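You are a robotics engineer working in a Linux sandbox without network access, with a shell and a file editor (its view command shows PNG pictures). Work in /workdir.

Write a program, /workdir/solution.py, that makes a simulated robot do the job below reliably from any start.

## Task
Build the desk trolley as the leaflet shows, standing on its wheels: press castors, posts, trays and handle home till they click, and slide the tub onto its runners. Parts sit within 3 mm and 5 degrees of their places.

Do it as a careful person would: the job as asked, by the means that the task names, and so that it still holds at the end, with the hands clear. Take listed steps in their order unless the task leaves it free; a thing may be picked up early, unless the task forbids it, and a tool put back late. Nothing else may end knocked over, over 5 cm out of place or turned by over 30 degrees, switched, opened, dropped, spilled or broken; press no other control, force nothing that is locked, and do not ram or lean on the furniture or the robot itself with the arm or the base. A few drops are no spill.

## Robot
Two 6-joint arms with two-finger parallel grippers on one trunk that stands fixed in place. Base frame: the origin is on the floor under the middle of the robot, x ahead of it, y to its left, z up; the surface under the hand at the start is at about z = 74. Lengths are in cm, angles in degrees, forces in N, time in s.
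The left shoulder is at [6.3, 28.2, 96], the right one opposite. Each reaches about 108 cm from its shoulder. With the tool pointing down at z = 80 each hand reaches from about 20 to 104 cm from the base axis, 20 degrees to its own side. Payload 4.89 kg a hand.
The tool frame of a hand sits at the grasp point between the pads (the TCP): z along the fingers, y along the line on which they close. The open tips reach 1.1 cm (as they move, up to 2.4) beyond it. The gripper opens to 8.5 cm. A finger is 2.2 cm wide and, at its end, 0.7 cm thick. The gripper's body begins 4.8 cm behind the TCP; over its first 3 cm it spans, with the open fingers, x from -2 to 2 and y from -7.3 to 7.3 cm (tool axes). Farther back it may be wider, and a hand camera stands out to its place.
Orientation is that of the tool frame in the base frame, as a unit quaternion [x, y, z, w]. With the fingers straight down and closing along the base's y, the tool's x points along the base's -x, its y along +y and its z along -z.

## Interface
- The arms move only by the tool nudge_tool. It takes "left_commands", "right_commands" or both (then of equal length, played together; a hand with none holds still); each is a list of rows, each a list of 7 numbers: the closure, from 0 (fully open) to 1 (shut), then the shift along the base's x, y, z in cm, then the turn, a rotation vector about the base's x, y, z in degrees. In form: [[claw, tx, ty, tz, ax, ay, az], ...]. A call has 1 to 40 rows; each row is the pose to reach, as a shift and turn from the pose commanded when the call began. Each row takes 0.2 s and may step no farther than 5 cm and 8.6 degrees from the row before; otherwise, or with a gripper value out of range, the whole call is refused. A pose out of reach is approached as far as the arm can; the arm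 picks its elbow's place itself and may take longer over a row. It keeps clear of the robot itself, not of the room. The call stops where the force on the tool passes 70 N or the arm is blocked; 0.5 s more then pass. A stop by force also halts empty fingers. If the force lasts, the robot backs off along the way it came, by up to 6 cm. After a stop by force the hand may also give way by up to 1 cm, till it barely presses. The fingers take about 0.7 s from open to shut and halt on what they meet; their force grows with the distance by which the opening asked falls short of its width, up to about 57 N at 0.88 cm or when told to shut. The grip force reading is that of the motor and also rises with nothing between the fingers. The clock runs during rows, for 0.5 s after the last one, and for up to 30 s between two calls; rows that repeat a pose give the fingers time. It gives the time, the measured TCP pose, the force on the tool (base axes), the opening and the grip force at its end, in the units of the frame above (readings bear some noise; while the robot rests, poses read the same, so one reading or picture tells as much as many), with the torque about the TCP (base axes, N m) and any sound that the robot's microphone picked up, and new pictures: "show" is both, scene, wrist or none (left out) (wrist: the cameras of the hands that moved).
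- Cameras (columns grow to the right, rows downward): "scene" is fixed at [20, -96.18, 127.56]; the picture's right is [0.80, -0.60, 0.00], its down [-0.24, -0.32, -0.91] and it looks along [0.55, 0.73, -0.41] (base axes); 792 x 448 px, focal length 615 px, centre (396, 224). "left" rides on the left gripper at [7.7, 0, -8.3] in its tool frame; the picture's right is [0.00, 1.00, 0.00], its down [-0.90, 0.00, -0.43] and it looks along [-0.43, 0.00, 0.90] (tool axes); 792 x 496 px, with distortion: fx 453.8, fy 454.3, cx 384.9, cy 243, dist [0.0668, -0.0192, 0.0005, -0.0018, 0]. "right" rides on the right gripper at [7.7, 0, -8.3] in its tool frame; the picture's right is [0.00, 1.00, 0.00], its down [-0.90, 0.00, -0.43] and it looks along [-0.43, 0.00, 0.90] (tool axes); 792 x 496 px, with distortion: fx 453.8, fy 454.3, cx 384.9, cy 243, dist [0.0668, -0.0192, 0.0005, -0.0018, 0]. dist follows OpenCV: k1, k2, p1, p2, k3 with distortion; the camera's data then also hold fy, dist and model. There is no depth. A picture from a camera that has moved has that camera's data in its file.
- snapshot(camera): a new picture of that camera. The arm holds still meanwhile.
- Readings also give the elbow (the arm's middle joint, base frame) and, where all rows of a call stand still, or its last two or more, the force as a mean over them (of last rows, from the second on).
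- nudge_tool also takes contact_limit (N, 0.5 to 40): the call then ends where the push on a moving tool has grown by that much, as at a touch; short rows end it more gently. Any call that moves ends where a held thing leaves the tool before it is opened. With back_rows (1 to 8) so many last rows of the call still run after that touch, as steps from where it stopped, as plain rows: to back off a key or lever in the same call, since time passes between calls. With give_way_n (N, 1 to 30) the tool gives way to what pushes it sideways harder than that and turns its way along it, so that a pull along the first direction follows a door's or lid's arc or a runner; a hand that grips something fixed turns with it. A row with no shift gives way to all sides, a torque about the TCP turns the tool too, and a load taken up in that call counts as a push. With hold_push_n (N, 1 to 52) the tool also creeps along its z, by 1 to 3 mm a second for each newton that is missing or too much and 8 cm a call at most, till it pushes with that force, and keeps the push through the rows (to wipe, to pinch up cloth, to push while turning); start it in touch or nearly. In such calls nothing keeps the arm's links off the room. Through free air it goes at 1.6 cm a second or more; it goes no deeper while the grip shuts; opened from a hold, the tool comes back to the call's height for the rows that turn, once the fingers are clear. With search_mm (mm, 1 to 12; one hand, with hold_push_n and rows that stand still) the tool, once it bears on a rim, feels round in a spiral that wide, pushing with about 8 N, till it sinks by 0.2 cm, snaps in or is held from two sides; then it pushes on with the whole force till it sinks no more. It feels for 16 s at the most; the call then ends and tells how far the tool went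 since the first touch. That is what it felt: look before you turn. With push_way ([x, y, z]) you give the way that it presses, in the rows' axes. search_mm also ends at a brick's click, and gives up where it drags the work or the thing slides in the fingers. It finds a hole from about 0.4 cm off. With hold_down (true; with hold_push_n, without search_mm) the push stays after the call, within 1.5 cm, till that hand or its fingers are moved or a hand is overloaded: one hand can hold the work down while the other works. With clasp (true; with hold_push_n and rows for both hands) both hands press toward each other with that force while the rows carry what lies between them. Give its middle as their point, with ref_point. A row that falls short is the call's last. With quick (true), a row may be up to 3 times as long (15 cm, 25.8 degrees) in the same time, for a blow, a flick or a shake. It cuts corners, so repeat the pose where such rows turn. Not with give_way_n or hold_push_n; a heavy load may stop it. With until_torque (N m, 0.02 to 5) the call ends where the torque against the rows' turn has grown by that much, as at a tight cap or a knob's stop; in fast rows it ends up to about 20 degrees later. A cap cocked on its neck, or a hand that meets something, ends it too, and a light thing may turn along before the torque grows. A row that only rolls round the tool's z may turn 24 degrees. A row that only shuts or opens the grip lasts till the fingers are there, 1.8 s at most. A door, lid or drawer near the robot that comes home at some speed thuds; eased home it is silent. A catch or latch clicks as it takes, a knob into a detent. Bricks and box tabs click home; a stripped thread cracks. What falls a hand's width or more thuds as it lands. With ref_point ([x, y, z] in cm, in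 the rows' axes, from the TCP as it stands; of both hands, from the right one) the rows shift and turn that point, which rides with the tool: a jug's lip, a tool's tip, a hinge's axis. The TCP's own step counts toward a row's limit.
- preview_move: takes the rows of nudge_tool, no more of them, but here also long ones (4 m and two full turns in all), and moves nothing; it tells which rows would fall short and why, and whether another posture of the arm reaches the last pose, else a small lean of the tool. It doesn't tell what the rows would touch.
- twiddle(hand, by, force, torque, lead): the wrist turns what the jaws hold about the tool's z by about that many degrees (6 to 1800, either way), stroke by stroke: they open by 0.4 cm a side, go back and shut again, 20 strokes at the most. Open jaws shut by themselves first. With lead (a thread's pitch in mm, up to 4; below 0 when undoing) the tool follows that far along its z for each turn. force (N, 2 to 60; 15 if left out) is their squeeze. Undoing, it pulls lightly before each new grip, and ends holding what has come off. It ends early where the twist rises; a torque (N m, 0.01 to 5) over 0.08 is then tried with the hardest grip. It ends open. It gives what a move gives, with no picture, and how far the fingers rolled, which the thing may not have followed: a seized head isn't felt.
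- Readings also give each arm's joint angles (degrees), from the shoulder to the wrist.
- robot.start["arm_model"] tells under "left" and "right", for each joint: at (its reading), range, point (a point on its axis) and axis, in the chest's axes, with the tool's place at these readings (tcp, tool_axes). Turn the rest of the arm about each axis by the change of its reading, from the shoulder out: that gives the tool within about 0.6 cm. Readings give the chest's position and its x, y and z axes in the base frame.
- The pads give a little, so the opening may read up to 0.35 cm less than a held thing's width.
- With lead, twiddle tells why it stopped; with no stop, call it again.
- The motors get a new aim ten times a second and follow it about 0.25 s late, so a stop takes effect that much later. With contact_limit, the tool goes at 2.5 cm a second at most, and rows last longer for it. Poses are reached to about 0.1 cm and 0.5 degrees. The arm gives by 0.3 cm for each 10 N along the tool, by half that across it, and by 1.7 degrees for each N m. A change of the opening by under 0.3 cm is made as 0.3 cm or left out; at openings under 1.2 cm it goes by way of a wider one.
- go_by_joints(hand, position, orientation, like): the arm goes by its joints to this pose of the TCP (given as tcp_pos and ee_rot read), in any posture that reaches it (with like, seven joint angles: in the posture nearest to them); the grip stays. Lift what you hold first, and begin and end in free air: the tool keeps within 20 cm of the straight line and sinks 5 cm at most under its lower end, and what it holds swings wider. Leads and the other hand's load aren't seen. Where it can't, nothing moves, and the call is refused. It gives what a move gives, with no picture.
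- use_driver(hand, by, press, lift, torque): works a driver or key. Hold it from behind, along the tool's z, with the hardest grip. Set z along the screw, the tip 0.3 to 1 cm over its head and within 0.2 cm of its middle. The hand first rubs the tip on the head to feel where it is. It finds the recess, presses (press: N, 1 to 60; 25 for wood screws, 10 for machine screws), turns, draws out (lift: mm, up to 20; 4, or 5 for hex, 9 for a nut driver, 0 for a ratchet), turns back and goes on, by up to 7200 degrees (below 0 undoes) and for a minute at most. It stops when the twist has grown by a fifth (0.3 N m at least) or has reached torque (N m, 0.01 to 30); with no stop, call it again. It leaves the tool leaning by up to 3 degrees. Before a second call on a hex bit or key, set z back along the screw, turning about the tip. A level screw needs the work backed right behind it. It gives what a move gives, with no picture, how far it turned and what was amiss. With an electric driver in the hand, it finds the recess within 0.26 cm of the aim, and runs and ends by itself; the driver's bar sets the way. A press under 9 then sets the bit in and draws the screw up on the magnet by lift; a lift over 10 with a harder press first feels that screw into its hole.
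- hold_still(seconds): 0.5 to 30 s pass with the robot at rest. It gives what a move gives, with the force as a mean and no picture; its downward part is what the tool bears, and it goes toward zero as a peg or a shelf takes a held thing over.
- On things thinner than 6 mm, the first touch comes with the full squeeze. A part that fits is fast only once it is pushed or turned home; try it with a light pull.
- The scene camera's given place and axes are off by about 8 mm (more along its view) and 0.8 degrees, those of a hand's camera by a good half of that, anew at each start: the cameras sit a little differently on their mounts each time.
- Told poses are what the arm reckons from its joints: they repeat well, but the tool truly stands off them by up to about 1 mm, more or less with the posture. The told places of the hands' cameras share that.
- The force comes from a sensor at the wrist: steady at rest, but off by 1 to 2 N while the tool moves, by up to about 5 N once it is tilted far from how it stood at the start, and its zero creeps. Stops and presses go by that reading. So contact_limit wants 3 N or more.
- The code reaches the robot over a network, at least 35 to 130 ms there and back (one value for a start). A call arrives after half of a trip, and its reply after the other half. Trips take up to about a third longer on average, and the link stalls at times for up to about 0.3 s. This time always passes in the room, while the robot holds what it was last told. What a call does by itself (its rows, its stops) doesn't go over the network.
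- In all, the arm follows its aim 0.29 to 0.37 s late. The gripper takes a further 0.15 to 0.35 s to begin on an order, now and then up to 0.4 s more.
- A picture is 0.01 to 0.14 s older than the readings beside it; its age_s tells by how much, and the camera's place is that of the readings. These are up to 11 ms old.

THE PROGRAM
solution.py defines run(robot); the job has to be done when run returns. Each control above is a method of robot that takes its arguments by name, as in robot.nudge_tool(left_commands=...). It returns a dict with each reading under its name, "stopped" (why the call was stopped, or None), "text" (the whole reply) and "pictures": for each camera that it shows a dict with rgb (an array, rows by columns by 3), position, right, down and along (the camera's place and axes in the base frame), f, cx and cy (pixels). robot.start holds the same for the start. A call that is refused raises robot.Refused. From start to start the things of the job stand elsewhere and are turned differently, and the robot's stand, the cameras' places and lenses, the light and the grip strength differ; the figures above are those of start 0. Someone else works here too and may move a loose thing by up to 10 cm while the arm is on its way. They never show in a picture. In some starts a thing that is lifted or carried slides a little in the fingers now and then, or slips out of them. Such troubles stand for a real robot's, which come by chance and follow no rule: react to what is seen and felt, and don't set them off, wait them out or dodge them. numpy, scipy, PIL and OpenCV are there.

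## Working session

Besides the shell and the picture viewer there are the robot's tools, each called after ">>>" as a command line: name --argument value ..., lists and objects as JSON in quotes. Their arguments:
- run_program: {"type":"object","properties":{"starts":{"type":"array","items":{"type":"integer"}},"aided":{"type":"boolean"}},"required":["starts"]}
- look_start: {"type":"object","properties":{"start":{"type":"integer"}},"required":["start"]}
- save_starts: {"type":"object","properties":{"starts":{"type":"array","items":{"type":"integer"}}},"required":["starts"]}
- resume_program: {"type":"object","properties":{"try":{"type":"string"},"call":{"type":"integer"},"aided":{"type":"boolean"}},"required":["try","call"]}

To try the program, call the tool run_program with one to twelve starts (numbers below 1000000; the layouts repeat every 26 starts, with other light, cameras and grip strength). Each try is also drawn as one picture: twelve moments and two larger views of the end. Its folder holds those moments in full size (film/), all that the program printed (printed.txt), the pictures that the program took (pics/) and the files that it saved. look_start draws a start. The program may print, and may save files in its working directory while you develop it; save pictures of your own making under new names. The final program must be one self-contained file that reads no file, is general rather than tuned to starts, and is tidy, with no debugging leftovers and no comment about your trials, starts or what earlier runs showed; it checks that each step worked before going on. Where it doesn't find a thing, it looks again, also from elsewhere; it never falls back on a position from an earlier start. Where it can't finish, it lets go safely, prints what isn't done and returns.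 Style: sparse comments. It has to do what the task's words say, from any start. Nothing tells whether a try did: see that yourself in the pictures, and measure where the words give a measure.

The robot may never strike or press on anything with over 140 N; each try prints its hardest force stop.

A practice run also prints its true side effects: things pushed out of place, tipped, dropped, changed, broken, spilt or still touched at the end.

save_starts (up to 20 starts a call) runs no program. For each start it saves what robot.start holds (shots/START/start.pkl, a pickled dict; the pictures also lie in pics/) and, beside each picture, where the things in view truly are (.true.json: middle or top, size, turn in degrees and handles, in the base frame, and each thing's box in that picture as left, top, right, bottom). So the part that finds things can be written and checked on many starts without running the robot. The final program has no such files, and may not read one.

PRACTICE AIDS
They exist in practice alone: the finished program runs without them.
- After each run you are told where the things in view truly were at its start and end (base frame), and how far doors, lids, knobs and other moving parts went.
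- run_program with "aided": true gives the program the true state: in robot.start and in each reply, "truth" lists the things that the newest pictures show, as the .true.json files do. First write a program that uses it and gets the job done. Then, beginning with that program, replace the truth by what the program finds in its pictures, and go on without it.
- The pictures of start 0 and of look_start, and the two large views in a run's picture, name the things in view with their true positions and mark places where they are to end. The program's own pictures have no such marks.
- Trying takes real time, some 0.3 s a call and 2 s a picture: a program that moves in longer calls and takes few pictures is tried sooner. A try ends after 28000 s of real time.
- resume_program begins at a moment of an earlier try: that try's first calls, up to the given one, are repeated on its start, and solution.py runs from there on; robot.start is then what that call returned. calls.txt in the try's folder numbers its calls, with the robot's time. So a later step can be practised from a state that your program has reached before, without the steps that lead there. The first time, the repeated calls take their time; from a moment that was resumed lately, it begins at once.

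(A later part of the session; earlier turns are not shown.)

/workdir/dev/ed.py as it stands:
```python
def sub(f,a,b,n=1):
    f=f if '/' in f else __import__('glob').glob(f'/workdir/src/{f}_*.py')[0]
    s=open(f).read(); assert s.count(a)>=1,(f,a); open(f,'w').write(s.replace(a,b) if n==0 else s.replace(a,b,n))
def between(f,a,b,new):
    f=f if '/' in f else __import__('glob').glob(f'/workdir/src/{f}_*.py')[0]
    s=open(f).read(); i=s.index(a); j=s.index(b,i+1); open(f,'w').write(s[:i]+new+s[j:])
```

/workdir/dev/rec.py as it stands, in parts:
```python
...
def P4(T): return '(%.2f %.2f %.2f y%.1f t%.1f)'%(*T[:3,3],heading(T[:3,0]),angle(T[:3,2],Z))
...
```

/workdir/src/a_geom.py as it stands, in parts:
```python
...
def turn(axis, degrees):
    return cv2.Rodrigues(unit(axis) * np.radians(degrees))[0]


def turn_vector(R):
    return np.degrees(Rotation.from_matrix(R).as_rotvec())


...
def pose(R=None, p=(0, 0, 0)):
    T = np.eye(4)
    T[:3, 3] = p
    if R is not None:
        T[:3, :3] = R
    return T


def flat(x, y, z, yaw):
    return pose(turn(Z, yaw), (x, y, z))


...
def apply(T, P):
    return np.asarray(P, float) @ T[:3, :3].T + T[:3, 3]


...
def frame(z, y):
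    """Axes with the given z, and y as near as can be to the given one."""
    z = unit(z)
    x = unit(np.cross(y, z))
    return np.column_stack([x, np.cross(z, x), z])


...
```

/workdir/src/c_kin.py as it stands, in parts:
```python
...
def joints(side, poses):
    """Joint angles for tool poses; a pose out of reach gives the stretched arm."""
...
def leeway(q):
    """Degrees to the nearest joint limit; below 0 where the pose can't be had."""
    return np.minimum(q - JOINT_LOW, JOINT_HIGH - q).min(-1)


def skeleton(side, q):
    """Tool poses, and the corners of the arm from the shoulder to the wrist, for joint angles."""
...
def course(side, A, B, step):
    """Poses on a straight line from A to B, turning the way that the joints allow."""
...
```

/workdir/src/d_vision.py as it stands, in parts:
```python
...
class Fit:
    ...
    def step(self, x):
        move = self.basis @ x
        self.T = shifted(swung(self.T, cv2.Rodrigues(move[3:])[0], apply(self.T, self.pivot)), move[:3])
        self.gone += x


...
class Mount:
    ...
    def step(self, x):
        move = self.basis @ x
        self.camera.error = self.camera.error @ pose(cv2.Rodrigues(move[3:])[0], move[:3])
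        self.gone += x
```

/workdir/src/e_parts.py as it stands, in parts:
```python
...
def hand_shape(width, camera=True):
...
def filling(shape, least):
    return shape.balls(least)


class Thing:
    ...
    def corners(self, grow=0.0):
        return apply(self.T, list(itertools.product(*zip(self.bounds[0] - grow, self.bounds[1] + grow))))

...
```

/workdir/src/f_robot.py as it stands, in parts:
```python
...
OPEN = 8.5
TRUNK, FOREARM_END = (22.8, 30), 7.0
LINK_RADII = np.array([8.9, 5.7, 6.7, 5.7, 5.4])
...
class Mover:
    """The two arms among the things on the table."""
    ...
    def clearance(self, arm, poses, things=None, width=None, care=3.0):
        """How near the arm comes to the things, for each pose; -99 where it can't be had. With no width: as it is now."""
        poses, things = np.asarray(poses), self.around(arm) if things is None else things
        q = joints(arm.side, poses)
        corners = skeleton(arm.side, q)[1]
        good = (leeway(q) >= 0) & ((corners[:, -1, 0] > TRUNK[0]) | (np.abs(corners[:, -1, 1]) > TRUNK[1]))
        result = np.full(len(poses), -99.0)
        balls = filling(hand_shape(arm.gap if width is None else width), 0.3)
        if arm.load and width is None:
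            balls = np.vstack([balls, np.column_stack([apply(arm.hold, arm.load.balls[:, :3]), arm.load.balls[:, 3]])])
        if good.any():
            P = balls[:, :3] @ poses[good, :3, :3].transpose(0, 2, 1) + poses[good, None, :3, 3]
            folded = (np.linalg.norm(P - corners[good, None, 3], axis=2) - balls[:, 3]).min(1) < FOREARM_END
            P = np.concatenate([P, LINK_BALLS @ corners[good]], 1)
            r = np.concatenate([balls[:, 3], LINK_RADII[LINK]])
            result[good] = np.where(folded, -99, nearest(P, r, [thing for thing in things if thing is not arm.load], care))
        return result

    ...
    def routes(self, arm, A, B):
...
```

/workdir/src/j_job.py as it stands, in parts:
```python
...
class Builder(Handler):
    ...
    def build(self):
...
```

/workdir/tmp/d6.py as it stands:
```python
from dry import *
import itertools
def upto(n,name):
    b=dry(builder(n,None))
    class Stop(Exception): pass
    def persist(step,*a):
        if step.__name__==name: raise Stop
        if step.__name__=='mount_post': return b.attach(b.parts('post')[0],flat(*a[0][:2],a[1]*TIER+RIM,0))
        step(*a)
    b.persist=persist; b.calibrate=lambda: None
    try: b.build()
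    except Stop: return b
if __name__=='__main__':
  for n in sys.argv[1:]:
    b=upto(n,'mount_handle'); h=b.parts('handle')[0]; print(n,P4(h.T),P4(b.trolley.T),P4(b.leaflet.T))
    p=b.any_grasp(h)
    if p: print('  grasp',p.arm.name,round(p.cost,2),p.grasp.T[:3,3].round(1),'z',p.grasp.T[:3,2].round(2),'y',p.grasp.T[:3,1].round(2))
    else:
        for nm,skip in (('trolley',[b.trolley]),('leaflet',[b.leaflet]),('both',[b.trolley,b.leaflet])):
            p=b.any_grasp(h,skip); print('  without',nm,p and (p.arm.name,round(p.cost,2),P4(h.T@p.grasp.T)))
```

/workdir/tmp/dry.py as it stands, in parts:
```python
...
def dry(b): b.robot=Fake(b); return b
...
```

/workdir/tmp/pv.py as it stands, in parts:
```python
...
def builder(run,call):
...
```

```bash
cd /workdir; cat dev/rec.py; cat dev/b.sh dev/r.sh; cat tmp/d3.py; cat tmp/dry.py
```

```text
import pickle, time, traceback
MAXCALL=MAXSTEP=1e9; VERBOSE=0; SEEN=set(); PICS=[]; LOG=open('log.txt','w'); CALLS=[0]
def P4(T): return '(%.2f %.2f %.2f y%.1f t%.1f)'%(*T[:3,3],heading(T[:3,0]),angle(T[:3,2],Z))
def log(*a): print(f'[{CALLS[0]} p{len(PICS)} {time.process_time():.0f}s]',*a,file=LOG,flush=True)
class Done(BaseException): pass
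T0=time.time()
class Spy:
    def __init__(s,r): s.r=r; s.start=r.start; s.Refused=r.Refused
    def __getattr__(s,k):
        f=getattr(s.r,k)
        def g(**kw):
            if CALLS[0]>=MAXCALL: raise Done
            CALLS[0]+=1; r=f(**kw); s.last=r
            if VERBOSE and k!='snapshot': log(k,{a:(len(v),np.round(v[-1],1).tolist()) if 'comm' in a else v for a,v in kw.items()},r['text'][:VERBOSE].replace('\n',' | '))
            if r.get('stopped'): h='left' if 'left_commands' in kw else 'right'; log('   STOP',r['stopped'].replace('stopped in ','').replace('the force on the tool changed by as much as was asked','touch')[:31],r[h+'_tcp_pos'],r[h+'_ft_force'])
            for l in r['text'].split('\n')[:3]:
                if k=='nudge_tool' and not r.get('stopped') and not l.startswith(('t:','left_','right_','heard')) and l not in SEEN: SEEN.add(l); log('   TEXT',l[:200])
            for l in r['text'].split('\n'):
                if l.startswith('heard'): log('  ',l)
            return r
        return g
_look=Mover.look
def look(self,arm):
    v=_look(self,arm); p=dict(self.robot.last['pictures'][arm.name]); p['rgb']=cv2.imencode('.png',p['rgb'],[cv2.IMWRITE_PNG_COMPRESSION,1])[1]
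    v.n=len(PICS)
    PICS.append(dict(pic=p,cam=arm.name,T={a.name:a.T for a in self.arms},w={a.name:a.width for a in self.arms},err=arm.camera.error,cast=arm.camera.cast,things=[(t.name,t.T) for t in self.things],wanted=dict(self.wanted),call=CALLS[0],fits=[])); return v
Mover.look=look
_adjust=adjust
def adjust(views,fits,*a,**k):
    r=_adjust(views,fits,*a,**k); LAST[:]=[views,fits]; return r
LAST=[]
def keep():
    for v in LAST[0]: PICS[v.n]['fits']+=[(f.shape.__dict__,f.T,f.score) for f in LAST[1]]
    return 'pics',[v.n for v in LAST[0]],'scores',[round(float(f.score),2) for f in LAST[1]]
def show(x):
    if isinstance(x,Arm): return x.name
    if isinstance(x,Thing): return x.name+(P4(x.T) if x.T is not None else '')
    if isinstance(x,np.ndarray): return P4(x) if x.shape==(4,4) else str(x.round(2)) if x.size<5 else ''
    if isinstance(x,Grasp): return f'G(w{x.width:.1f} o{x.opening} c{x.cost:.2f})'
    if isinstance(x,Plan): return f'Plan({x.cost:.2f} {x.arm.name} {show(x.grasp)})'
    if isinstance(x,(str,int,bool,float,type(None),np.bool_)): return str(x)
    return ''
def traced(name,after=None,before=True):
    f=getattr(Builder,name)
    def g(self,*a,**k):
        if before: log(name,*map(show,a))
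        try: r=f(self,*a,**k)
        except Trouble as t:
            if not getattr(t,'told',0): t.told=1; log('!!',name,t,*(keep() if LAST else ()))
            raise
        if after: log('  ',name,'->',*after(self,r,*a))
        return r
    setattr(Builder,name,g)
for n in 'mount_castor mount_post mount_tray mount_handle hang_tub push_tub turn_over carry_base drag_to_edge drag make_room clear_away recover put_aside hand_over steady poke set_down fetch persist'.split(): traced(n,before=n not in('fetch','persist'))
traced('take_stock',lambda s,r,*a:[show(t) for t in s.things[2:] if t.name!='holder' and not (t.name=='post' and t.T[2,2]>0.99)]+[len(s.holders),len(s.parts('post'))],False)
traced('steady',lambda s,r,*a:[show(s.trolley),*keep()],False)
traced('inspect',lambda s,r,t:[show(t),*keep()],False)
traced('approach',lambda s,r,arm,t,g,sp:[arm.name,show(t),show(g),'tool',P4(arm.T),*keep()],False)
traced('close',lambda s,r,arm,*a:[arm.width],False)
traced('measure',lambda s,r,arm,*a:[show(arm.load),show(s.trolley),'hold',np.round(arm.hold[:3,3],2),'swing %.1f'%arm.swing if arm.grasp.swings else '',*keep()],False)
traced('check_seated',lambda s,r,arm,t,seat:[P4(inv(s.trolley.T@seat)@t.T),*keep()],False)
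traced('locate_tub',lambda s,r,*a:[P4(inv(s.trolley.T@TUB_HOME)@s.tub.T),show(s.trolley),*keep()],False)
traced('locate_trolley',lambda s,r,*a:[show(s.trolley),*keep()],False)
traced('insert',lambda s,r,arm,*a:[(arm.T[:3,3]-r[:3,3]).round(2),(arm.force-s.unloaded).round(1),'tool',P4(arm.T)],False)
_follow=Builder.follow
def follow(self,arm,poses,**k):
    r=_follow(self,arm,poses,**k)
    if k.get('contact_limit')==20: log('   dip',(arm.T[:3,3]-poses[-1][:3,3]+(0,0,.3 if arm.load.name=='post' else .65)).round(2),(arm.force-self.unloaded).round(1))
    return r
Builder.follow=follow
_relax=Builder.relax
def relax(self,arm):
    log('   relax',P4(arm.T),(arm.force-getattr(self,'unloaded',0)).round(1),self.snapped); _relax(self,arm)
Builder.relax=relax
_travel=Builder.travel
def travel(self,arm,goal,*a):
    A=arm.aim
    try: _travel(self,arm,goal,*a)
    except Trouble: log('   travel',arm.name,P4(A),'->',P4(goal),self.clearance(arm,[A,goal]).round(2),'other',P4(self.other(arm).T)); STATES['t%d'%CALLS[0]]=dump(self),goal; raise
    if apart(arm.T,goal)[0]>0.3 or apart(arm.T,goal)[1]>1.5: log('   SHORT',arm.name,P4(A),'->',P4(goal),'at',P4(arm.T),'other',P4(self.other(arm).T))
Builder.travel=travel
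STATES={}; STEP=[0]; RESUME=None
def dump(s):
    return dict(more=dict(wheel_seats=list(s.wheel_seats),tub_off=s.tub_off),grasps=[a.grasp and a.grasp.__dict__.copy() for a in s.arms],step=STEP[0],wanted=dict(s.wanted),things=[{k:(dict(v.__dict__) if k=='shape' else v) for k,v in t.__dict__.items() if k!='crate'} for t in s.things],
                arms=[(a.camera.error,a.camera.cast,a.claw,a.T,a.width) for a in s.arms])
def restore(s,d):
    s.wanted=dict(d['wanted']); s.things=[]
    for t in d['things']:
        sh=Shape(); sh.__dict__.update(t['shape']); th=Thing(t['name'],sh); th.__dict__.update({k:v for k,v in t.items() if k!='shape'}); s.things.append(th)
        if th.name in SHAPES: th.reshape(SHAPES[th.name])
    s.table,s.leaflet,s.trolley=s.things[:3]; s.holders=s.parts('holder'); s.__dict__.update(d.get('more',{})); s.tub=(s.parts('hanging tub') or [None])[0]
    for a,g in zip(s.arms,d.get('grasps',[])): a.grasp=g and Grasp(g['T'],g['width'],g['opening'])
    for a,(e,c,claw,T,w) in zip(s.arms,d['arms']): a.camera.error,a.camera.cast,a.claw,a.T,a.aim,a.width=e,c,claw,T,T,w
_persist=Builder.persist; _calibrate=Builder.calibrate; SKIP=[0]
def persist(self,step,*a):
    STEP[0]+=1
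    if STEP[0]<SKIP[0]: return
    STATES[CALLS[0]]=dump(self); log('== step',STEP[0],'wall %.0f'%(time.time()-T0))
    if STEP[0]>MAXSTEP: raise Done
    return _persist(self,step,*a)
def calibrate(self):
    if not RESUME: return _calibrate(self)
    d=pickle.load(open(f'/workdir/runs/{RESUME[0]}/states.pkl','rb'))[RESUME[1]]; restore(self,d); SKIP[0]=d['step']; CALLS[0]=RESUME[1]
Builder.persist=persist; Builder.calibrate=calibrate
_run=run
def run(robot):
    if 'left_tcp_pos' not in robot.start: robot.start=robot.hold_still(seconds=0.5)
    try: _run(Spy(robot))
    except Done: pass
    except Exception: log(traceback.format_exc()); print(traceback.format_exc()[-600:])
    finally: log('end'); pickle.dump(PICS,open('pics.pkl','wb')); pickle.dump(STATES,open('states.pkl','wb'))
#!/bin/bash
# dev build: all of src plus the given extra files
cd /workdir; python3 - "$@" <<'PY'
import sys,glob
parts=[open(f).read().strip('\n') for f in sorted(glob.glob('src/[a-z]_*.py'))+sys.argv[1:]]
open('solution.py','w').write('\n\n\n'.join(parts)+'\n')
PY
python3 -m py_compile solution.py && rm -rf __pycache__
#!/bin/bash
# build for resume: r.sh RUN CALL ['python statements']
cd /workdir; echo "RESUME=('$(basename runs/$1*)',$2); $3" > /tmp/res.py; dev/b.sh dev/rec.py /tmp/res.py
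from dry import *
import traceback
def go(n):
    b=dry(builder(n,None)); out=[]; t0=time.process_time()
    def pick(arm,thing,grasp,_p=b.pick): out.append(arm.name[0].upper()+('x' if thing.name=='castor' and not grasp.swings else '')); _p(arm,thing,grasp)
    b.pick=pick
    for nm,tag in (('make_room','+room'),('drag','+drag'),('put_aside','+put'),('hand_over','+pass'),('clear_away','+clr')):
        def w(*a,_f=getattr(b,nm),_t=tag,**k): out.append(_t+(':'+a[0].name[:3] if _t=='+clr' else '')); return _f(*a,**k)
        setattr(b,nm,w)
    def travel(arm,goal,*a,_t=b.travel):
        A=arm.aim
        try: _t(arm,goal,*a)
        except Trouble: out.append(f'\n   travel {arm.name} {arm.load and arm.load.name} {P4(A)} -> {P4(goal)} {b.clearance(arm,[A,goal]).round(2)} q {joints(arm.side,[A,goal]).round(0).tolist()} other {P4(b.other(arm).T)}\n'); raise
    b.travel=travel
    def persist(step,*a):
        t=time.process_time(); out.append(' '+step.__name__.replace('mount_','')[:2])
        if os.environ.get('QUICK') and step.__name__=='mount_post': b.attach(b.parts('post')[0],flat(*a[0][:2],a[1]*TIER+RIM,0)); out.pop(); return
        try: step(*a)
        except Trouble as e:
            out.append(f'[!{e}]'); cv2.imwrite(f'/workdir/tmp/fail_{n}.png',__import__('plan').plan_img(b,label=n))
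            for arm in b.arms: arm.grasp=arm.load=None
            raise
        if time.process_time()-t>6: out.append('(%.0fs)'%(time.process_time()-t))
        if step.__name__=='turn_over': out.append('<%.0f,%.0f,%.0f>'%(b.trolley.T[0,3]-b.table.edge,b.trolley.T[1,3],heading(b.trolley.T[:3,0])))
    b.persist=persist; b.calibrate=lambda: None
    try: b.build(); b.withdraw()
    except Trouble: pass
    except Exception: out.append(traceback.format_exc()[-500:])
    print(n,''.join(out),b.robot.calls,'%.0fs'%(time.process_time()-t0),flush=True)
if __name__=='__main__':
    import multiprocessing as mp
    mp.Pool(2).map(go,sys.argv[1:] or sorted([f[:-4] for f in os.listdir('states')],key=int),1)
"""Planning-only robot: moves as told, sees everything as believed."""
from pv import *
import pv, time
G=pv.__dict__
class Fake:
    Refused=KeyError
    def __init__(s,b): s.b=b; s.calls=0; s.rows=0; s.st={a.name:[a.T.copy(),a.width] for a in b.arms}
    def reply(s):
        r=dict(text='heard: snap',stopped=None); s.calls+=1
        for h,(T,w) in s.st.items():
            r[h+'_ee_rot']=Rotation.from_matrix(T[:3,:3]).as_quat(); r[h+'_tcp_pos']=T[:3,3]; r[h+'_ft_force']=[0,0,0]; r[h+'_grip_width']=w
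        return r
    def hold_still(s,**k): return s.reply()
    def nudge_tool(s,**k):
        for a in s.b.arms:
            if a.name+'_commands' in k:
                rows=np.array(k[a.name+'_commands']); row=rows[-1]; T=s.st[a.name][0]; s.rows+=len(rows)
                assert np.linalg.norm(np.diff(np.vstack([np.zeros(7),rows]),axis=0)[:,1:4],axis=1).max()<5
                s.st[a.name]=[pose(Rotation.from_rotvec(np.radians(row[4:])).as_matrix()@T[:3,:3],T[:3,3]+row[1:4]),a.grasp.width if a.grasp and row[0]==1 else 8.5*(1-row[0])]
        return s.reply()
class V:
    def __init__(s,arm): s.eye=(arm.T@LENS)[:3,3]; s.camera=arm.camera
def fake_adjust(views,fits,*a,**k):
    for f in fits: f.score=1
    return fits[0]
G['confirm']=lambda *a,**k: True
G['adjust']=fake_adjust
G['fit_loose']=lambda views,thing,*a: fake_adjust(views,[thing.fit(LOOSE)])
Mover.look=lambda s,arm: V(arm)
def dry(b): b.robot=Fake(b); return b
G['refit']=lambda views,fit,*a,**k: fake_adjust(views,[fit])
G['register']=lambda views,fits,*a,**k: (fake_adjust(views,fits),fits)[1]
Looker.inspect_castors=lambda *a: None
```

```bash
cd /workdir/tmp; cat > d8.py <<'E'
from dry import *
import sys
n=sys.argv[1]
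b=dry(builder(n,None))
def travel(arm,goal,*a,_t=b.travel):
    A=arm.aim
    try: _t(arm,goal,*a)
    except Trouble:
        print(arm.name,P4(A),P4(goal),b.table.edge)
        for k,stops in enumerate(b.routes(arm,A,goal)):
            if k>7: break
            path=np.concatenate([course(arm.side,a_,b_,2.0) for a_,b_ in zip([A]+stops,stops)])
            q=joints(arm.side,path); c=skeleton(arm.side,q)[1]
            room=b.clearance(arm,path)
            balls=filling(hand_shape(arm.gap),0.3)
            if arm.load: balls=np.vstack([balls,np.column_stack([apply(arm.hold,arm.load.balls[:,:3]),arm.load.balls[:,3]])])
            P=balls[:,:3]@path[:,:3,:3].transpose(0,2,1)+path[:,None,:3,3]
            fold=(np.linalg.norm(P-c[:,None,3],axis=2)-balls[:,3]).min(1)
            print(k,'leeway',leeway(q).min().round(1),'wrist x',c[:,-1,0].min().round(1),'fold',fold.min().round(1),fold[[0,-1]].round(1),'room',room[room>-90].min().round(1), 'q',q[fold.argmin()].round(0))
        raise
b.travel=travel
def persist(step,*a):
    if step.__name__=='mount_post': sys.exit()
    step(*a)
b.persist=persist; b.calibrate=lambda: None
try: b.build()
except Trouble as t: print(t)
E
for n in 16 8; do OMP_NUM_THREADS=1 python3 d8.py $n & done; wait
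```

```text
left (56.20 -11.51 79.30 y-90.0 t90.0) (63.85 -11.51 83.88 y90.0 t90.0) 59.4
0 leeway 24.0 wrist x 32.3 fold 5.2 [9.1 9.3] room -4.3 q [ 47.  76.  75. 240. 137. -39.]
1 leeway 23.9 wrist x 32.0 fold 5.2 [9.1 9.3] room -2.2 q [ 47.  74.  76. 240. 137. -39.]
2 leeway 23.9 wrist x 32.0 fold 5.2 [9.1 9.3] room 1.8 q [ 47.  69.  79. 238. 137. -39.]
3 leeway 23.9 wrist x 32.0 fold 5.2 [9.1 9.3] room 2.6 q [ 47.  65.  81. 236. 137. -39.]
4 leeway 23.9 wrist x 32.0 fold 5.2 [9.1 9.3] room 2.6 q [ 47.  59.  83. 232. 137. -39.]
5 leeway 23.9 wrist x 32.0 fold 5.2 [9.1 9.3] room 2.6 q [ 47.  53.  84. 227. 137. -39.]
6 leeway 23.9 wrist x 32.0 fold 5.2 [9.1 9.3] room 2.6 q [ 47.  46.  84. 220. 137. -39.]
7 leeway 23.9 wrist x 32.0 fold 5.2 [9.1 9.3] room 2.6 q [ 47.  40.  82. 212. 137. -39.]
there is no free way for the arm
left (61.40 -21.47 79.30 y-90.0 t90.0) (69.05 -21.47 83.88 y90.0 t90.0) 64.6
0 leeway 19.4 wrist x 37.5 fold 4.7 [8.9 9.1] room -4.0 q [ 49.  87.  44. 221. 139. -39.]
1 leeway 20.0 wrist x 37.2 fold 4.7 [8.9 9.1] room -1.7 q [ 49.  85.  45. 221. 139. -39.]
2 leeway 20.0 wrist x 37.2 fold 4.7 [8.9 9.1] room 2.1 q [ 49.  81.  49. 220. 139. -39.]
3 leeway 20.0 wrist x 37.2 fold 4.7 [8.9 9.1] room 2.1 q [ 49.  76.  52. 218. 139. -39.]
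4 leeway 20.0 wrist x 37.2 fold 4.7 [8.9 9.1] room 2.1 q [ 49.  71.  55. 216. 139. -39.]
5 leeway 20.0 wrist x 37.2 fold 4.7 [8.9 9.1] room 2.1 q [ 49.  66.  56. 212. 139. -39.]
6 leeway 20.0 wrist x 37.2 fold 4.7 [8.9 9.1] room 2.1 q [ 49.  60.  56. 206. 139. -39.]
7 leeway 20.0 wrist x 37.2 fold 4.7 [8.9 9.1] room 2.1 q [ 49.  55.  53. 198. 139. -39.]
there is no free way for the arm
```

```bash
cd /workdir; grep -n -A22 'turn_over' runs/047_start8/log.txt | cut -c1-220 | head -50; grep -n 'def hand_shape' -A22 src/e_parts.py; ls runs/047_start8; ls runs/046_start4; ls dev
```

```text
49:[268 p69 66s] turn_over
50-[268 p69 66s] carry_base  
51-[268 p69 66s] drag_to_edge
52-[268 p69 66s] drag 
53-[273 p70 67s]    approach -> right base(94.00 -21.49 76.59 y90.1 t179.9) G(w6.0 o6.0 c0.00) tool (94.01 -21.50 79.12 y90.2 t179.8) pics [69] scores [0.92]
54-[280 p71 67s]    locate_trolley -> base(68.22 -21.39 76.60 y90.2 t180.0) pics [70] scores [0.95]
55-[280 p71 67s] carry_base  
56-[288 p72 68s]    approach -> left base(68.15 -21.28 76.52 y90.4 t179.8) G(w2.5 o4.6 c0.00) tool (61.58 -21.38 75.14 y-89.7 t89.6) pics [71] scores [0.84]
57-[290 p72 68s]    close -> 2.51
58-[291 p72 68s] set_down left (75.60 -21.39 79.08 y-90.0 t0.0)
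59-[297 p72 68s]    relax (69.06 -21.33 80.39 y90.2 t90.6) [ 0.3 -3.3 -4.3] True
60-[302 p73 68s]    locate_trolley -> base(75.67 -21.26 79.09 y-89.7 t0.0) pics [72] scores [0.69]
61-[302 p73 68s] carry_base  
62-[310 p74 69s]    approach -> right base(75.65 -21.34 79.08 y-89.7 t0.2) G(w0.6 o3.0 c0.29) tool (82.18 -21.12 82.59 y-89.9 t174.9) pics [73] scores [0.5]
63-[312 p74 69s]    close -> 0.65
64-[313 p74 69s] set_down right (83.60 -21.26 79.08 y90.0 t0.0)
65-[318 p74 69s]    relax (77.08 -21.40 82.62 y89.9 t175.0) [ 0.3 -1.   0.7] True
66-[323 p75 69s]    locate_trolley -> base(83.64 -21.25 79.14 y89.7 t0.0) pics [74] scores [0.73]
67-[323 p75 69s] == step 6 wall 674
68-[323 p75 69s] mount_post [-9.2 -5.7  0. ] 0
69-[323 p75 70s]    inspect -> post(74.99 2.32 75.80 y-0.1 t0.0) pics [74] scores [0.73]
70-[331 p76 70s]    approach -> right post(75.04 2.24 75.79 y-0.1 t0.1) G(w2.0 o3.6 c0.17) tool (75.06 2.21 83.17 y-15.3 t159.9) pics [75] scores [0.81]
71-[333 p76 70s]    close -> 1.95
97:def hand_shape(width, camera=True):
98-    s, tip, gap = Shape(), fingertip(width), width / 2
99-    for k in (-1, 1):
100-        s.box((-1.1, k * gap, tip - 3.75), (1.1, k * (gap + 0.7), tip))
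101-        s.box((-0.7, k * (gap + 0.5), tip - 3.75), (0.7, k * (gap + 1.35), tip - 0.6))
102-        s.box((-1.4, k * (gap + 0.1), tip - 5.6), (1.4, k * (gap + 2.8), tip - 3.7))
103-        s.rod((0, k * (gap + 2.0), tip - 4.8), (0, k * (4.9 + 0.08 * width), -7.2 - 0.25 * width), 1.2)
104-        s.rod((0, k * (gap + 0.9), tip - 5.0), (0, k * 1.3, -8), 1.1)
105-    s.box((-2, -4.2, -10.5), (2, 4.2, -4.9)).rod(-22 * Z, -10 * Z, 4.0).box((-5.4, -1.7, -12), (-2.9, 1.7, -8.2))
106-    if camera:
107-        s.box((6.0, -1.9, -11.7), (10.1, 1.9, -7.8)).rod((3.5, 0, -12.3), (7.5, 0, -10.3), 0.9)
108-    return s
109-
110-
111-@functools.cache
112-def filling(shape, least):
113-    return shape.balls(least)
114-
115-
116-class Thing:
117-    def __init__(self, name, shape, T=None, colours=(CREAM,)):
118-        self.name, self.T, self.colours = name, T, colours
119-        self.reshape(shape)
calls.txt
film
film.png
log.txt
pics
pics.pkl
printed.txt
solution.py
states.pkl
calls.txt
film
film.png
out.txt
pics
printed.txt
solution.py
b.sh
e1.py
e10.py
e11.py
e11b.py
e12.py
e13.py
e14.py
e15.py
e16.py
e17.py
e18.py
e19.py
e2.py
e3.py
e30.py
e4.py
e5.py
e6.py
e7.py
e8.py
e9.py
ed.py
r.sh
rec.py
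s1.py
s2.py
s3.py
s4.py
s5.py
xb.sh
xlib.py
xm.py
```

```bash
cd /workdir; cat dev/e30.py; cut -c1-260 runs/046_start4/out.txt | head -70
```

```text
def run(robot):
    m=Mover(robot); arm=m.left
    out=open('out.txt','w')
    for y in (-1.5,8,-11.5):
      for h in (0,12,-12):
        for side in (1,-1):
          for x in (54,51,48,45,42,39):
            T=pose(frame(turn(Z,h)@X,side*Z),(x,y,75.3)); q=joints(1,[T]); w=skeleton(1,q)[1][0]
            if leeway(q)[0]<-3: continue
            hi=shifted(T,(58-x,0,22)); 
            path=[*course(1,arm.T,hi,8)[::3],hi,shifted(T,(58-x,0,0)),T]
            rows=[[0,*(P[:3,3]-arm.T[:3,3]),*turn_vector(P[:3,:3]@arm.T[:3,:3].T)] for P in path]
            try: t=robot.preview_move(left_commands=rows)['text']
            except Exception as e: t=str(e)
            print(y,h,side,x,'lee %.0f'%leeway(q)[0],'w',w[-1].round(0),w[-2].round(0),w[-3].round(0),len(rows),t[:260].replace('\n','|'),file=out)
-1.5 0 1 54 lee 8 w [30. -2. 75.] [30. -2. 65.] [39.  8. 65.] 12 every row is in reach
-1.5 0 1 51 lee 6 w [27. -2. 75.] [27. -2. 65.] [37.  7. 65.] 12 every row is in reach
-1.5 0 1 48 lee 4 w [24. -1. 75.] [24. -1. 65.] [34.  7. 65.] 12 every row is in reach
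-1.5 0 1 45 lee 2 w [21. -2. 75.] [21. -2. 65.] [32.  6. 65.] 12 left hand would fall short: row 12 (row 12: the arm would meet the robot's body; short by 1.4 cm and 0.0 degrees; no clear posture reaches the last pose from here; it does with the tool turned by
-1.5 0 1 42 lee 1 w [18. -2. 75.] [18. -2. 65.] [29.  6. 65.] 12 left hand would fall short: row 12 (row 12: the arm would meet the robot's body; short by 4.4 cm and 0.0 degrees; no clear posture reaches the last pose from here; it does with the tool turned by
-1.5 0 1 39 lee -0 w [15. -1. 75.] [15. -2. 65.] [27.  5. 65.] 12 left hand would fall short: row 12 (row 12: the arm would meet the robot's body; short by 7.4 cm and 0.0 degrees; no clear posture reaches the last pose from here; it does with the tool turned b
-1.5 0 -1 54 lee 8 w [30. -2. 75.] [30. -2. 65.] [39.  8. 65.] 13 every row is in reach
-1.5 0 -1 51 lee 6 w [27. -2. 75.] [27. -2. 65.] [37.  7. 65.] 13 every row is in reach
-1.5 0 -1 48 lee 4 w [24. -1. 75.] [24. -1. 65.] [34.  7. 65.] 13 every row is in reach
-1.5 0 -1 45 lee 2 w [21. -2. 75.] [21. -2. 65.] [32.  6. 65.] 13 left hand would fall short: row 13 (row 13: the arm would meet the robot's body; short by 1.4 cm and 0.0 degrees; no clear posture reaches the last pose from here; it does with the tool turned b
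-1.5 0 -1 42 lee 1 w [18. -2. 75.] [18. -2. 65.] [29.  6. 65.] 13 left hand would fall short: row 13 (row 13: the arm would meet the robot's body; short by 4.4 cm and 0.0 degrees; no clear posture reaches the last pose from here; it does with the tool turned b
-1.5 0 -1 39 lee -0 w [15. -1. 75.] [15. -2. 65.] [27.  5. 65.] 13 left hand would fall short: row 13 (row 13: the arm would meet the robot's body; short by 7.4 cm and 0.0 degrees; no clear posture reaches the last pose from here; it does with the tool turned 
-1.5 12 1 54 lee 14 w [30. -7. 75.] [30. -7. 65.] [40.  2. 65.] 12 every row is in reach
-1.5 12 1 51 lee 11 w [27. -7. 75.] [27. -7. 65.] [38.  2. 65.] 12 every row is in reach
-1.5 12 1 48 lee 9 w [24. -7. 75.] [24. -7. 65.] [35.  1. 65.] 12 left hand would fall short: row 12 (row 12: the arm would meet the robot's body; short by 2.9 cm and 0.0 degrees; no clear posture reaches the last pose from here; it does with the tool turned b
-1.5 12 1 45 lee 6 w [21. -7. 75.] [21. -7. 65.] [33.  1. 65.] 12 left hand would fall short: row 12 (row 12: the arm would meet the robot's body; short by 5.8 cm and 0.0 degrees; no clear posture reaches the last pose from here; it does with the tool turned b
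-1.5 12 1 42 lee 3 w [18. -7. 75.] [18. -7. 65.] [30.  0. 65.] 12 left hand would fall short: row 12 (row 12: the arm would meet the robot's body; short by 8.9 cm and 0.0 degrees; no clear posture reaches the last pose from here; it does with the tool turned b
-1.5 12 1 39 lee -0 w [15. -7. 75.] [15. -7. 65.] [27. -1. 65.] 12 left hand would fall short: row 12 (row 12: the arm would meet the robot's body; short by 11.9 cm and 0.0 degrees; no clear posture reaches the last pose from here; it does with the tool turned
-1.5 12 -1 54 lee 14 w [30. -7. 75.] [30. -7. 65.] [40.  2. 65.] 13 every row is in reach
-1.5 12 -1 51 lee 11 w [27. -7. 75.] [27. -7. 65.] [38.  2. 65.] 13 every row is in reach
-1.5 12 -1 48 lee 9 w [24. -7. 75.] [24. -7. 65.] [35.  1. 65.] 13 left hand would fall short: row 13 (row 13: the arm would meet the robot's body; short by 3.0 cm and 0.0 degrees; no clear posture reaches the last pose from here; it does with the tool turned 
-1.5 12 -1 45 lee 6 w [21. -7. 75.] [21. -7. 65.] [33.  1. 65.] 13 left hand would fall short: row 13 (row 13: the arm would meet the robot's body; short by 6.0 cm and 0.0 degrees; no clear posture reaches the last pose from here)
-1.5 12 -1 42 lee 3 w [18. -7. 75.] [18. -7. 65.] [30.  0. 65.] 13 left hand would fall short: row 13 (row 13: the arm would meet the robot's body; short by 9.0 cm and 0.0 degrees; no clear posture reaches the last pose from here; it does with the tool turned 
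-1.5 12 -1 39 lee -0 w [15. -7. 75.] [15. -7. 65.] [27. -1. 65.] 13 left hand would fall short: row 13 (row 13: the arm would meet the robot's body; short by 12.0 cm and 0.0 degrees; no clear posture reaches the last pose from here; it does with the tool turne
-1.5 -12 1 54 lee 2 w [30.  4. 75.] [30.  4. 65.] [39. 14. 65.] 12 every row is in reach
-1.5 -12 1 51 lee -1 w [27.  4. 75.] [27.  4. 65.] [37. 13. 65.] 12 every row is in reach
-1.5 -12 1 48 lee -3 w [24.  4. 75.] [24.  4. 65.] [34. 13. 65.] 12 every row is in reach
-1.5 -12 -1 54 lee 2 w [30.  4. 75.] [30.  4. 65.] [39. 14. 65.] 12 every row is in reach
-1.5 -12 -1 51 lee -1 w [27.  4. 75.] [27.  4. 65.] [37. 13. 65.] 12 every row is in reach
-1.5 -12 -1 48 lee -3 w [24.  4. 75.] [24.  4. 65.] [34. 13. 65.] 12 every row is in reach
8 12 1 54 lee 2 w [30.  3. 75.] [30.  3. 65.] [39. 13. 65.] 12 every row is in reach
8 12 1 51 lee 0 w [27.  3. 75.] [27.  3. 65.] [37. 13. 65.] 12 every row is in reach
8 12 1 48 lee -2 w [24.  3. 75.] [24.  3. 65.] [34. 12. 65.] 12 every row is in reach
8 12 -1 54 lee 2 w [30.  3. 75.] [30.  3. 65.] [39. 13. 65.] 13 every row is in reach
8 12 -1 51 lee 0 w [27.  3. 75.] [27.  3. 65.] [37. 13. 65.] 13 every row is in reach
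8 12 -1 48 lee -2 w [24.  3. 75.] [24.  3. 65.] [34. 12. 65.] 13 every row is in reach
-11.5 0 1 54 lee 21 w [ 30. -12.  75.] [ 30. -12.  65.] [40. -3. 65.] 12 every row is in reach
-11.5 0 1 51 lee 20 w [ 27. -12.  75.] [ 27. -12.  65.] [38. -4. 65.] 12 every row is in reach
-11.5 0 1 48 lee 17 w [ 24. -12.  75.] [ 24. -12.  65.] [35. -4. 65.] 12 every row is in reach
-11.5 0 1 45 lee 14 w [ 21. -12.  75.] [ 21. -12.  65.] [32. -5. 65.] 12 left hand would fall short: row 12 (row 12: the arm would meet the robot's body; short by 1.4 cm and 0.0 degrees; no clear posture reaches the last pose from here; it does with the tool t
-11.5 0 1 42 lee 12 w [ 18. -12.  75.] [ 18. -12.  65.] [30. -6. 65.] 12 left hand would fall short: row 12 (row 12: the arm would meet the robot's body; short by 4.4 cm and 0.0 degrees; no clear posture reaches the last pose from here; it does with the tool t
-11.5 0 1 39 lee 9 w [ 15. -12.  75.] [ 15. -12.  65.] [27. -6. 65.] 12 left hand would fall short: row 12 (row 12: the arm would meet the robot's body; short by 7.4 cm and 0.0 degrees; no clear posture reaches the last pose from here; it does with the tool tu
-11.5 0 -1 54 lee 21 w [ 30. -12.  75.] [ 30. -12.  65.] [40. -3. 65.] 13 every row is in reach
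-11.5 0 -1 51 lee 20 w [ 27. -12.  75.] [ 27. -12.  65.] [38. -4. 65.] 13 every row is in reach
-11.5 0 -1 48 lee 17 w [ 24. -12.  75.] [ 24. -12.  65.] [35. -4. 65.] 13 every row is in reach
-11.5 0 -1 45 lee 14 w [ 21. -12.  75.] [ 21. -12.  65.] [32. -5. 65.] 13 left hand would fall short: row 13 (row 13: the arm would meet the robot's body; short by 1.4 cm and 0.0 degrees; no clear posture reaches the last pose from here; it does with the tool 
-11.5 0 -1 42 lee 12 w [ 18. -12.  75.] [ 18. -12.  65.] [30. -6. 65.] 13 left hand would fall short: row 13 (row 13: the arm would meet the robot's body; short by 4.4 cm and 0.0 degrees; no clear posture reaches the last pose from here; it does with the tool 
-11.5 0 -1 39 lee 9 w [ 15. -12.  75.] [ 15. -12.  65.] [27. -6. 65.] 13 left hand would fall short: row 13 (row 13: the arm would meet the robot's body; short by 7.4 cm and 0.0 degrees; no clear posture reaches the last pose from here; it does with the tool t
-11.5 12 1 54 lee 8 w [ 30. -17.  75.] [ 30. -17.  65.] [41. -9. 65.] 13 left hand would fall short: row 13 (row 13: the arm would meet the robot's body; short by 1.9 cm and 0.0 degrees; no clear posture reaches the last pose from here; it does with the tool t
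-11.5 12 1 51 lee 5 w [ 27. -17.  75.] [ 27. -17.  65.] [39. -9. 65.] 13 left hand would fall short: row 13 (row 13: the arm would meet the robot's body; short by 4.8 cm and 0.0 degrees; no clear posture reaches the last pose from here; it does with the tool t
-11.5 12 1 48 lee 3 w [ 24. -17.  75.] [ 24. -17.  65.] [ 36. -10.  65.] 13 left hand would fall short: row 13 (row 13: the arm would meet the robot's body; short by 7.9 cm and 0.0 degrees; no clear posture reaches the last pose from here; it does with the too
-11.5 12 1 45 lee 0 w [ 21. -17.  75.] [ 21. -17.  65.] [ 33. -10.  65.] 13 left hand would fall short: row 13 (row 13: the arm would meet the robot's body; short by 10.8 cm and 0.0 degrees; no clear posture reaches the last pose from here; it does with the to
-11.5 12 1 42 lee -2 w [ 18. -17.  75.] [ 18. -17.  65.] [ 30. -11.  65.] 13 left hand would fall short: row 13 (row 13: the arm would meet the robot's body; short by 13.9 cm and 0.0 degrees; no clear posture reaches the last pose from here; it does with the t
-11.5 12 -1 54 lee 8 w [ 30. -17.  75.] [ 30. -17.  65.] [41. -9. 65.] 13 left hand would fall short: row 13 (row 13: the arm would meet the robot's body; short by 2.0 cm and 0.0 degrees; no clear posture reaches the last pose from here; it does with the tool 
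-11.5 12 -1 51 lee 5 w [ 27. -17.  75.] [ 27. -17.  65.] [39. -9. 65.] 13 left hand would fall short: row 13 (row 13: the arm would meet the robot's body; short by 5.0 cm and 0.0 degrees; no clear posture reaches the last pose from here; it does with the tool 
-11.5 12 -1 48 lee 3 w [ 24. -17.  75.] [ 24. -17.  65.] [ 36. -10.  65.] 13 left hand would fall short: row 13 (row 13: the arm would meet the robot's body; short by 8.0 cm and 0.0 degrees; no clear posture reaches the last pose from here; it does with the to
-11.5 12 -1 45 lee 0 w [ 21. -17.  75.] [ 21. -17.  65.] [ 33. -10.  65.] 13 left hand would fall short: row 13 (row 13: the arm would meet the robot's body; short by 11.0 cm and 0.0 degrees; no clear posture reaches the last pose from here; it does with the t
-11.5 12 -1 42 lee -2 w [ 18. -17.  75.] [ 18. -17.  65.] [ 30. -11.  65.] 13 left hand would fall short: row 13 (row 13: the arm would meet the robot's body; short by 14.0 cm and 0.0 degrees; no clear posture reaches the last pose from here; it does with the 
-11.5 -12 1 54 lee 15 w [30. -6. 75.] [30. -6. 65.] [40.  2. 65.] 12 every row is in reach
-11.5 -12 1 51 lee 13 w [27. -6. 75.] [27. -6. 65.] [38.  2. 65.] 12 every row is in reach
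-11.5 -12 1 48 lee 11 w [24. -6. 75.] [24. -6. 65.] [35.  1. 65.] 12 every row is in reach
-11.5 -12 1 45 lee 10 w [21. -6. 75.] [21. -6. 65.] [33.  1. 65.] 12 left hand would fall short: row 12 (row 12: the arm would meet the robot's body; short by 1.1 cm and 0.0 degrees; no clear posture reaches the last pose from here; it does with the tool turne
-11.5 -12 1 42 lee 8 w [18. -6. 75.] [18. -6. 65.] [30.  0. 65.] 12 left hand would fall short: row 12 (row 12: the arm would meet the robot's body; short by 4.1 cm and 0.0 degrees; no clear posture reaches the last pose from here; it does with the tool turned
-11.5 -12 1 39 lee 7 w [15. -6. 75.] [15. -6. 65.] [27. -0. 65.] 12 left hand would fall short: row 12 (row 12: the arm would meet the robot's body; short by 7.1 cm and 0.0 degrees; no clear posture reaches the last pose from here)
-11.5 -12 -1 54 lee 15 w [30. -6. 75.] [30. -6. 65.] [40.  2. 65.] 13 every row is in reach
-11.5 -12 -1 51 lee 13 w [27. -6. 75.] [27. -6. 65.] [38.  2. 65.] 13 every row is in reach
-11.5 -12 -1 48 lee 11 w [24. -6. 75.] [24. -6. 65.] [35.  1. 65.] 13 every row is in reach
-11.5 -12 -1 45 lee 10 w [21. -6. 75.] [21. -6. 65.] [33.  1. 65.] 13 left hand would fall short: row 13 (row 13: the arm would meet the robot's body; short by 1.1 cm and 0.0 degrees; no clear posture reaches the last pose from here; it does with the tool turn
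-11.5 -12 -1 42 lee 8 w [18. -6. 75.] [18. -6. 65.] [30.  0. 65.] 13 left hand would fall short: row 13 (row 13: the arm would meet the robot's body; short by 4.1 cm and 0.0 degrees; no clear posture reaches the last pose from here; it does with the tool turne
-11.5 -12 -1 39 lee 7 w [15. -6. 75.] [15. -6. 65.] [27. -0. 65.] 13 left hand would fall short: row 13 (row 13: the arm would meet the robot's body; short by 7.1 cm and 0.0 degrees; no clear posture reaches the last pose from here)
```

```bash
cd /workdir; cat > dev/e31.py <<'E'
def run(robot):
    m=Mover(robot); arm=m.left
    out=open('out.txt','w')
    hand=filling(hand_shape(8.5,False),0.3); cam=filling(hand_shape(8.5),0.3); cam=np.array([b for b in cam if b[0]>5.6])
    for y,x,h in ((-11.5,56,0),(-21.5,61,0),(-21.5,56,0),(-25,58,0),(-21.5,61,6),(-1.5,51,0),(-11.5,56,10),(-21.5,61,12)):
        for roll in range(-90,91,15):
            T=pose(frame(turn(Z,h)@X,turn(X,roll)@Y),(x,y,92)); 
            for flip in (0,180):
                T2=T@flat(0,0,0,flip)
                q=joints(1,[T2]); w=skeleton(1,q)[1][0]
                f=lambda b:(np.linalg.norm(apply(T2,b[:,:3])-w[3],axis=1)-b[:,3]).min()
                if leeway(q)[0]<0 or f(cam)>7: continue
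                hi=pose(frame(X,T2[:3,1]),(60,10,100))
                path=[*course(1,arm.T,hi,8)[::3],hi,T2]
                rows=[[0,*(P[:3,3]-arm.T[:3,3]),*turn_vector(P[:3,:3]@arm.T[:3,:3].T)] for P in path]
                try: t=robot.preview_move(left_commands=rows)['text']
                except Exception as e: t=str(e)
                print(y,x,h,roll,flip,'hand %.1f cam %.1f'%(f(hand),f(cam)),q.round(0)[0,3:],len(rows),t[:130].replace('\n','|'),file=out)
E
dev/b.sh dev/e31.py
```

```text
(no output)
```

>>> run_program --starts '[4]'

```text
start 4: the program ran to its end; ended at 2 s after 46 calls; force stops 0; side effects: none; picture: runs/048_start4/film.png
truly, at the start (base frame, cm): desk trolley base middle [76.5, -1.5, 75.3], turned -90.0 degrees; small hanging tub middle [69.4, -39.2, 75.8], turned 93.0 degrees; small castor middle [58.8, 4.9, 74.7], turned -106.0 degrees; small castor middle [76.0, -18.6, 74.7], turned 54.0 degrees; small castor middle [91.6, -7.5, 74.7], turned 40.0 degrees; small castor middle [58.3, -4.7, 74.7], turned 152.0 degrees; short post middle [59.6, 39.0, 79.5], turned -87.0 degrees; short post middle [59.8, 34.0, 79.5], turned -87.0 degrees; short post middle [60.1, 29.0, 79.5], turned -87.0 degrees; short post middle [60.3, 24.0, 79.5], turned -87.0 degrees; desk trolley shelf middle [84.4, 31.8, 75.3], turned 38.0 degrees; desk trolley top middle [86.9, -33.7, 75.8], turned -92.0 degrees; small push handle middle [66.5, 13.5, 78.3], turned -90.0 degrees; short post middle [65.0, 39.2, 79.5], turned -87.0 degrees; short post middle [65.2, 34.2, 79.5], turned -87.0 degrees; short post middle [65.5, 29.2, 79.5], turned -87.0 degrees
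truly, at the end (base frame, cm): desk trolley base middle [76.5, -1.5, 75.3], turned -90.0 degrees; small hanging tub middle [69.4, -39.2, 75.8], turned 93.0 degrees; small castor middle [58.8, 4.9, 74.7], turned -106.0 degrees; small castor middle [76.0, -18.6, 74.7], turned 54.0 degrees; small castor middle [91.6, -7.5, 74.7], turned 40.0 degrees; small castor middle [58.3, -4.7, 74.7], turned 152.0 degrees; short post middle [59.6, 39.0, 79.5], turned -87.0 degrees; short post middle [59.8, 34.0, 79.5], turned -87.0 degrees; short post middle [60.1, 29.0, 79.5], turned -87.0 degrees; short post middle [60.3, 24.0, 79.5], turned -87.0 degrees; desk trolley shelf middle [84.4, 31.8, 75.3], turned 38.0 degrees; desk trolley top middle [86.9, -33.7, 75.8], turned -92.0 degrees; small push handle middle [66.5, 13.5, 78.3], turned -90.0 degrees; short post middle [65.0, 39.2, 79.5], turned -87.0 degrees; short post middle [65.2, 34.2, 79.5], turned -87.0 degrees; short post middle [65.5, 29.2, 79.5], turned -87.0 degrees
```

```bash
cd /workdir; sort -k9 -n runs/048_start4/out.txt | cut -c1-190
```

```text
-21.5 61 12 30 0 hand 7.3 cam 1.8 [214. 157. -31.] 8 every row is in reach
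-11.5 56 10 30 0 hand 7.7 cam 2.3 [234. 153. -30.] 8 every row is in reach
-21.5 61 12 15 0 hand 7.3 cam 2.3 [214. 157. -15.] 7 every row is in reach
-21.5 61 6 30 0 hand 8.0 cam 2.8 [219. 150. -30.] 8 every row is in reach
-21.5 61 12 45 0 hand 7.3 cam 2.9 [214. 157. -46.] 9 every row is in reach
-11.5 56 10 45 0 hand 7.7 cam 3.0 [234. 153. -45.] 9 every row is in reach
-11.5 56 10 15 0 hand 7.7 cam 3.1 [234. 153. -15.] 7 every row is in reach
-21.5 61 6 45 0 hand 8.0 cam 3.2 [219. 150. -45.] 9 every row is in reach
-21.5 56 0 30 0 hand 8.4 cam 3.5 [226. 147. -30.] 8 every row is in reach
-25 58 0 30 0 hand 8.4 cam 3.5 [220. 147. -30.] 8 every row is in reach
-21.5 56 0 45 0 hand 8.4 cam 3.6 [226. 147. -45.] 9 every row is in reach
-25 58 0 45 0 hand 8.4 cam 3.6 [220. 147. -45.] 9 every row is in reach
-21.5 61 6 15 0 hand 8.0 cam 3.8 [219. 150. -15.] 7 every row is in reach
-21.5 61 12 0 0 hand 7.3 cam 4.0 [214. 157.  -0.] 8 every row is in reach
-21.5 61 0 45 0 hand 8.8 cam 4.1 [223. 143. -45.] 9 every row is in reach
-21.5 61 0 30 0 hand 8.8 cam 4.2 [223. 143. -30.] 8 every row is in reach
-11.5 56 0 45 0 hand 9.1 cam 4.4 [239. 141. -45.] 9 every row is in reach
-11.5 56 0 30 0 hand 9.1 cam 4.6 [239. 141. -30.] 8 every row is in reach
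-11.5 56 10 60 0 hand 7.7 cam 4.6 [234. 153. -60.] 9 every row is in reach
-21.5 56 0 15 0 hand 8.4 cam 4.6 [226. 147. -15.] 7 every row is in reach
-21.5 61 6 60 0 hand 8.0 cam 4.6 [219. 150. -60.] 9 every row is in reach
-25 58 0 15 0 hand 8.4 cam 4.6 [220. 147. -15.] 7 every row is in reach
-21.5 61 12 60 0 hand 7.3 cam 4.7 [214. 157. -61.] 9 every row is in reach
-11.5 56 10 0 0 hand 7.7 cam 4.8 [234. 153.  -0.] 8 every row is in reach
-21.5 56 0 60 0 hand 8.4 cam 4.8 [226. 147. -60.] 9 every row is in reach
-25 58 0 60 0 hand 8.4 cam 4.8 [220. 147. -60.] 9 every row is in reach
-1.5 51 0 45 0 hand 9.5 cam 4.9 [254. 138. -45.] 9 every row is in reach
-21.5 61 0 60 0 hand 8.8 cam 5.1 [223. 143. -60.] 9 every row is in reach
-1.5 51 0 30 0 hand 9.5 cam 5.2 [254. 138. -30.] 8 every row is in reach
-11.5 56 0 60 0 hand 9.1 cam 5.3 [239. 141. -60.] 9 every row is in reach
-21.5 61 0 15 0 hand 8.8 cam 5.4 [223. 143. -15.] 7 every row is in reach
-21.5 61 6 0 0 hand 8.0 cam 5.5 [219. 150.  -0.] 8 every row is in reach
-1.5 51 0 60 0 hand 9.5 cam 5.7 [254. 138. -60.] 9 every row is in reach
-11.5 56 0 15 0 hand 9.1 cam 5.8 [239. 141. -15.] 7 every row is in reach
-21.5 61 12 -15 0 hand 7.3 cam 6.0 [214. 157.  15.] 8 every row is in reach
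-21.5 56 0 0 0 hand 8.4 cam 6.3 [226. 147.  -0.] 8 every row is in reach
-25 58 0 0 0 hand 8.4 cam 6.3 [220. 147.  -0.] 8 every row is in reach
-1.5 51 0 15 0 hand 9.5 cam 6.5 [254. 138. -15.] 7 every row is in reach
-11.5 56 10 75 0 hand 7.7 cam 6.6 [234. 153. -75.] 10 every row is in reach
-21.5 56 0 75 0 hand 8.4 cam 6.6 [226. 147. -75.] 10 every row is in reach
-21.5 61 6 75 0 hand 8.0 cam 6.6 [219. 150. -75.] 10 every row is in reach
-25 58 0 75 0 hand 8.4 cam 6.6 [220. 147. -75.] 10 every row is in reach
-21.5 61 12 75 0 hand 7.3 cam 6.7 [214. 157. -75.] 10 every row is in reach
-21.5 61 0 75 0 hand 8.8 cam 6.8 [223. 143. -75.] 10 every row is in reach
-11.5 56 0 75 0 hand 9.1 cam 6.9 [239. 141. -75.] 10 every row is in reach
-11.5 56 10 -15 0 hand 7.7 cam 6.9 [234. 153.  15.] 8 left hand would fall short: row 8 (row 8: the arm would meet the robot's body; short by 3.1 cm and 1.0 degrees; no clear posture r
```

```bash
cd /workdir; PYTHONPATH=dev python3 - <<'E'
from ed import *
sub('f',"TRUNK, FOREARM_END = (22.8, 30), 7.0","TRUNK = 22.8, 30\nFOREARM_OFF_HAND, FOREARM_OFF_CAMERA = 7.0, 3.8")
sub('f',"""            folded = (np.linalg.norm(P - corners[good, None, 3], axis=2) - balls[:, 3]).min(1) < FOREARM_END
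""","""            least = balls[:, 3] + np.where(balls[:, 0] > 4.5, FOREARM_OFF_CAMERA, FOREARM_OFF_HAND)
            folded = (np.linalg.norm(P - corners[good, None, 3], axis=2) < least).any(1)
""")
E
cd tmp; OMP_NUM_THREADS=1 QUICK=1 python3 d3.py 8 16 22 14 2>&1 | cut -c1-400; cat d7.py
```

```text
16  caR caR caR caR tu+dragLL<19,-12,90> trL trR haL haR pu 312 11s
8  caR caR caR ca+room+dragR tu+dragLR<19,-21,90> trL trR haR haR pu 326 23s
22  caR caR caL caR tu+dragLL<19,-17,90> trL trR haL haR pu 309 20s
14  caR caR caRx ca+room+dragRx tu+clr:hanR+put+dragLL<19,-15,-90> trL trR haL+pass haR[!the trolley can't be held] 324 18s
from d6 import *
for n in sys.argv[1:]:
    b=upto(n,'hang_tub'); print(n,P4(b.trolley.T))
    def steady(arm,grasps,avoid):
        o=b.other(arm); print(' other',P4(o.T),joints(o.side,[o.T]).round(0),skeleton(o.side,joints(o.side,[o.T]))[1].round(0).tolist())
        for nm,ex in (('none',[]),('hands',avoid[::2]),('links',avoid[1::2]),('all',avoid)):
            p=b.choose(b.trolley,grasps,arms=[arm],extra=ex); print('  ',nm,p and (round(p.cost,2),P4(b.trolley.T@p.grasp.T)))
        raise Trouble
    b.steady=steady
    try: b.hang_tub()
    except Trouble: pass
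```

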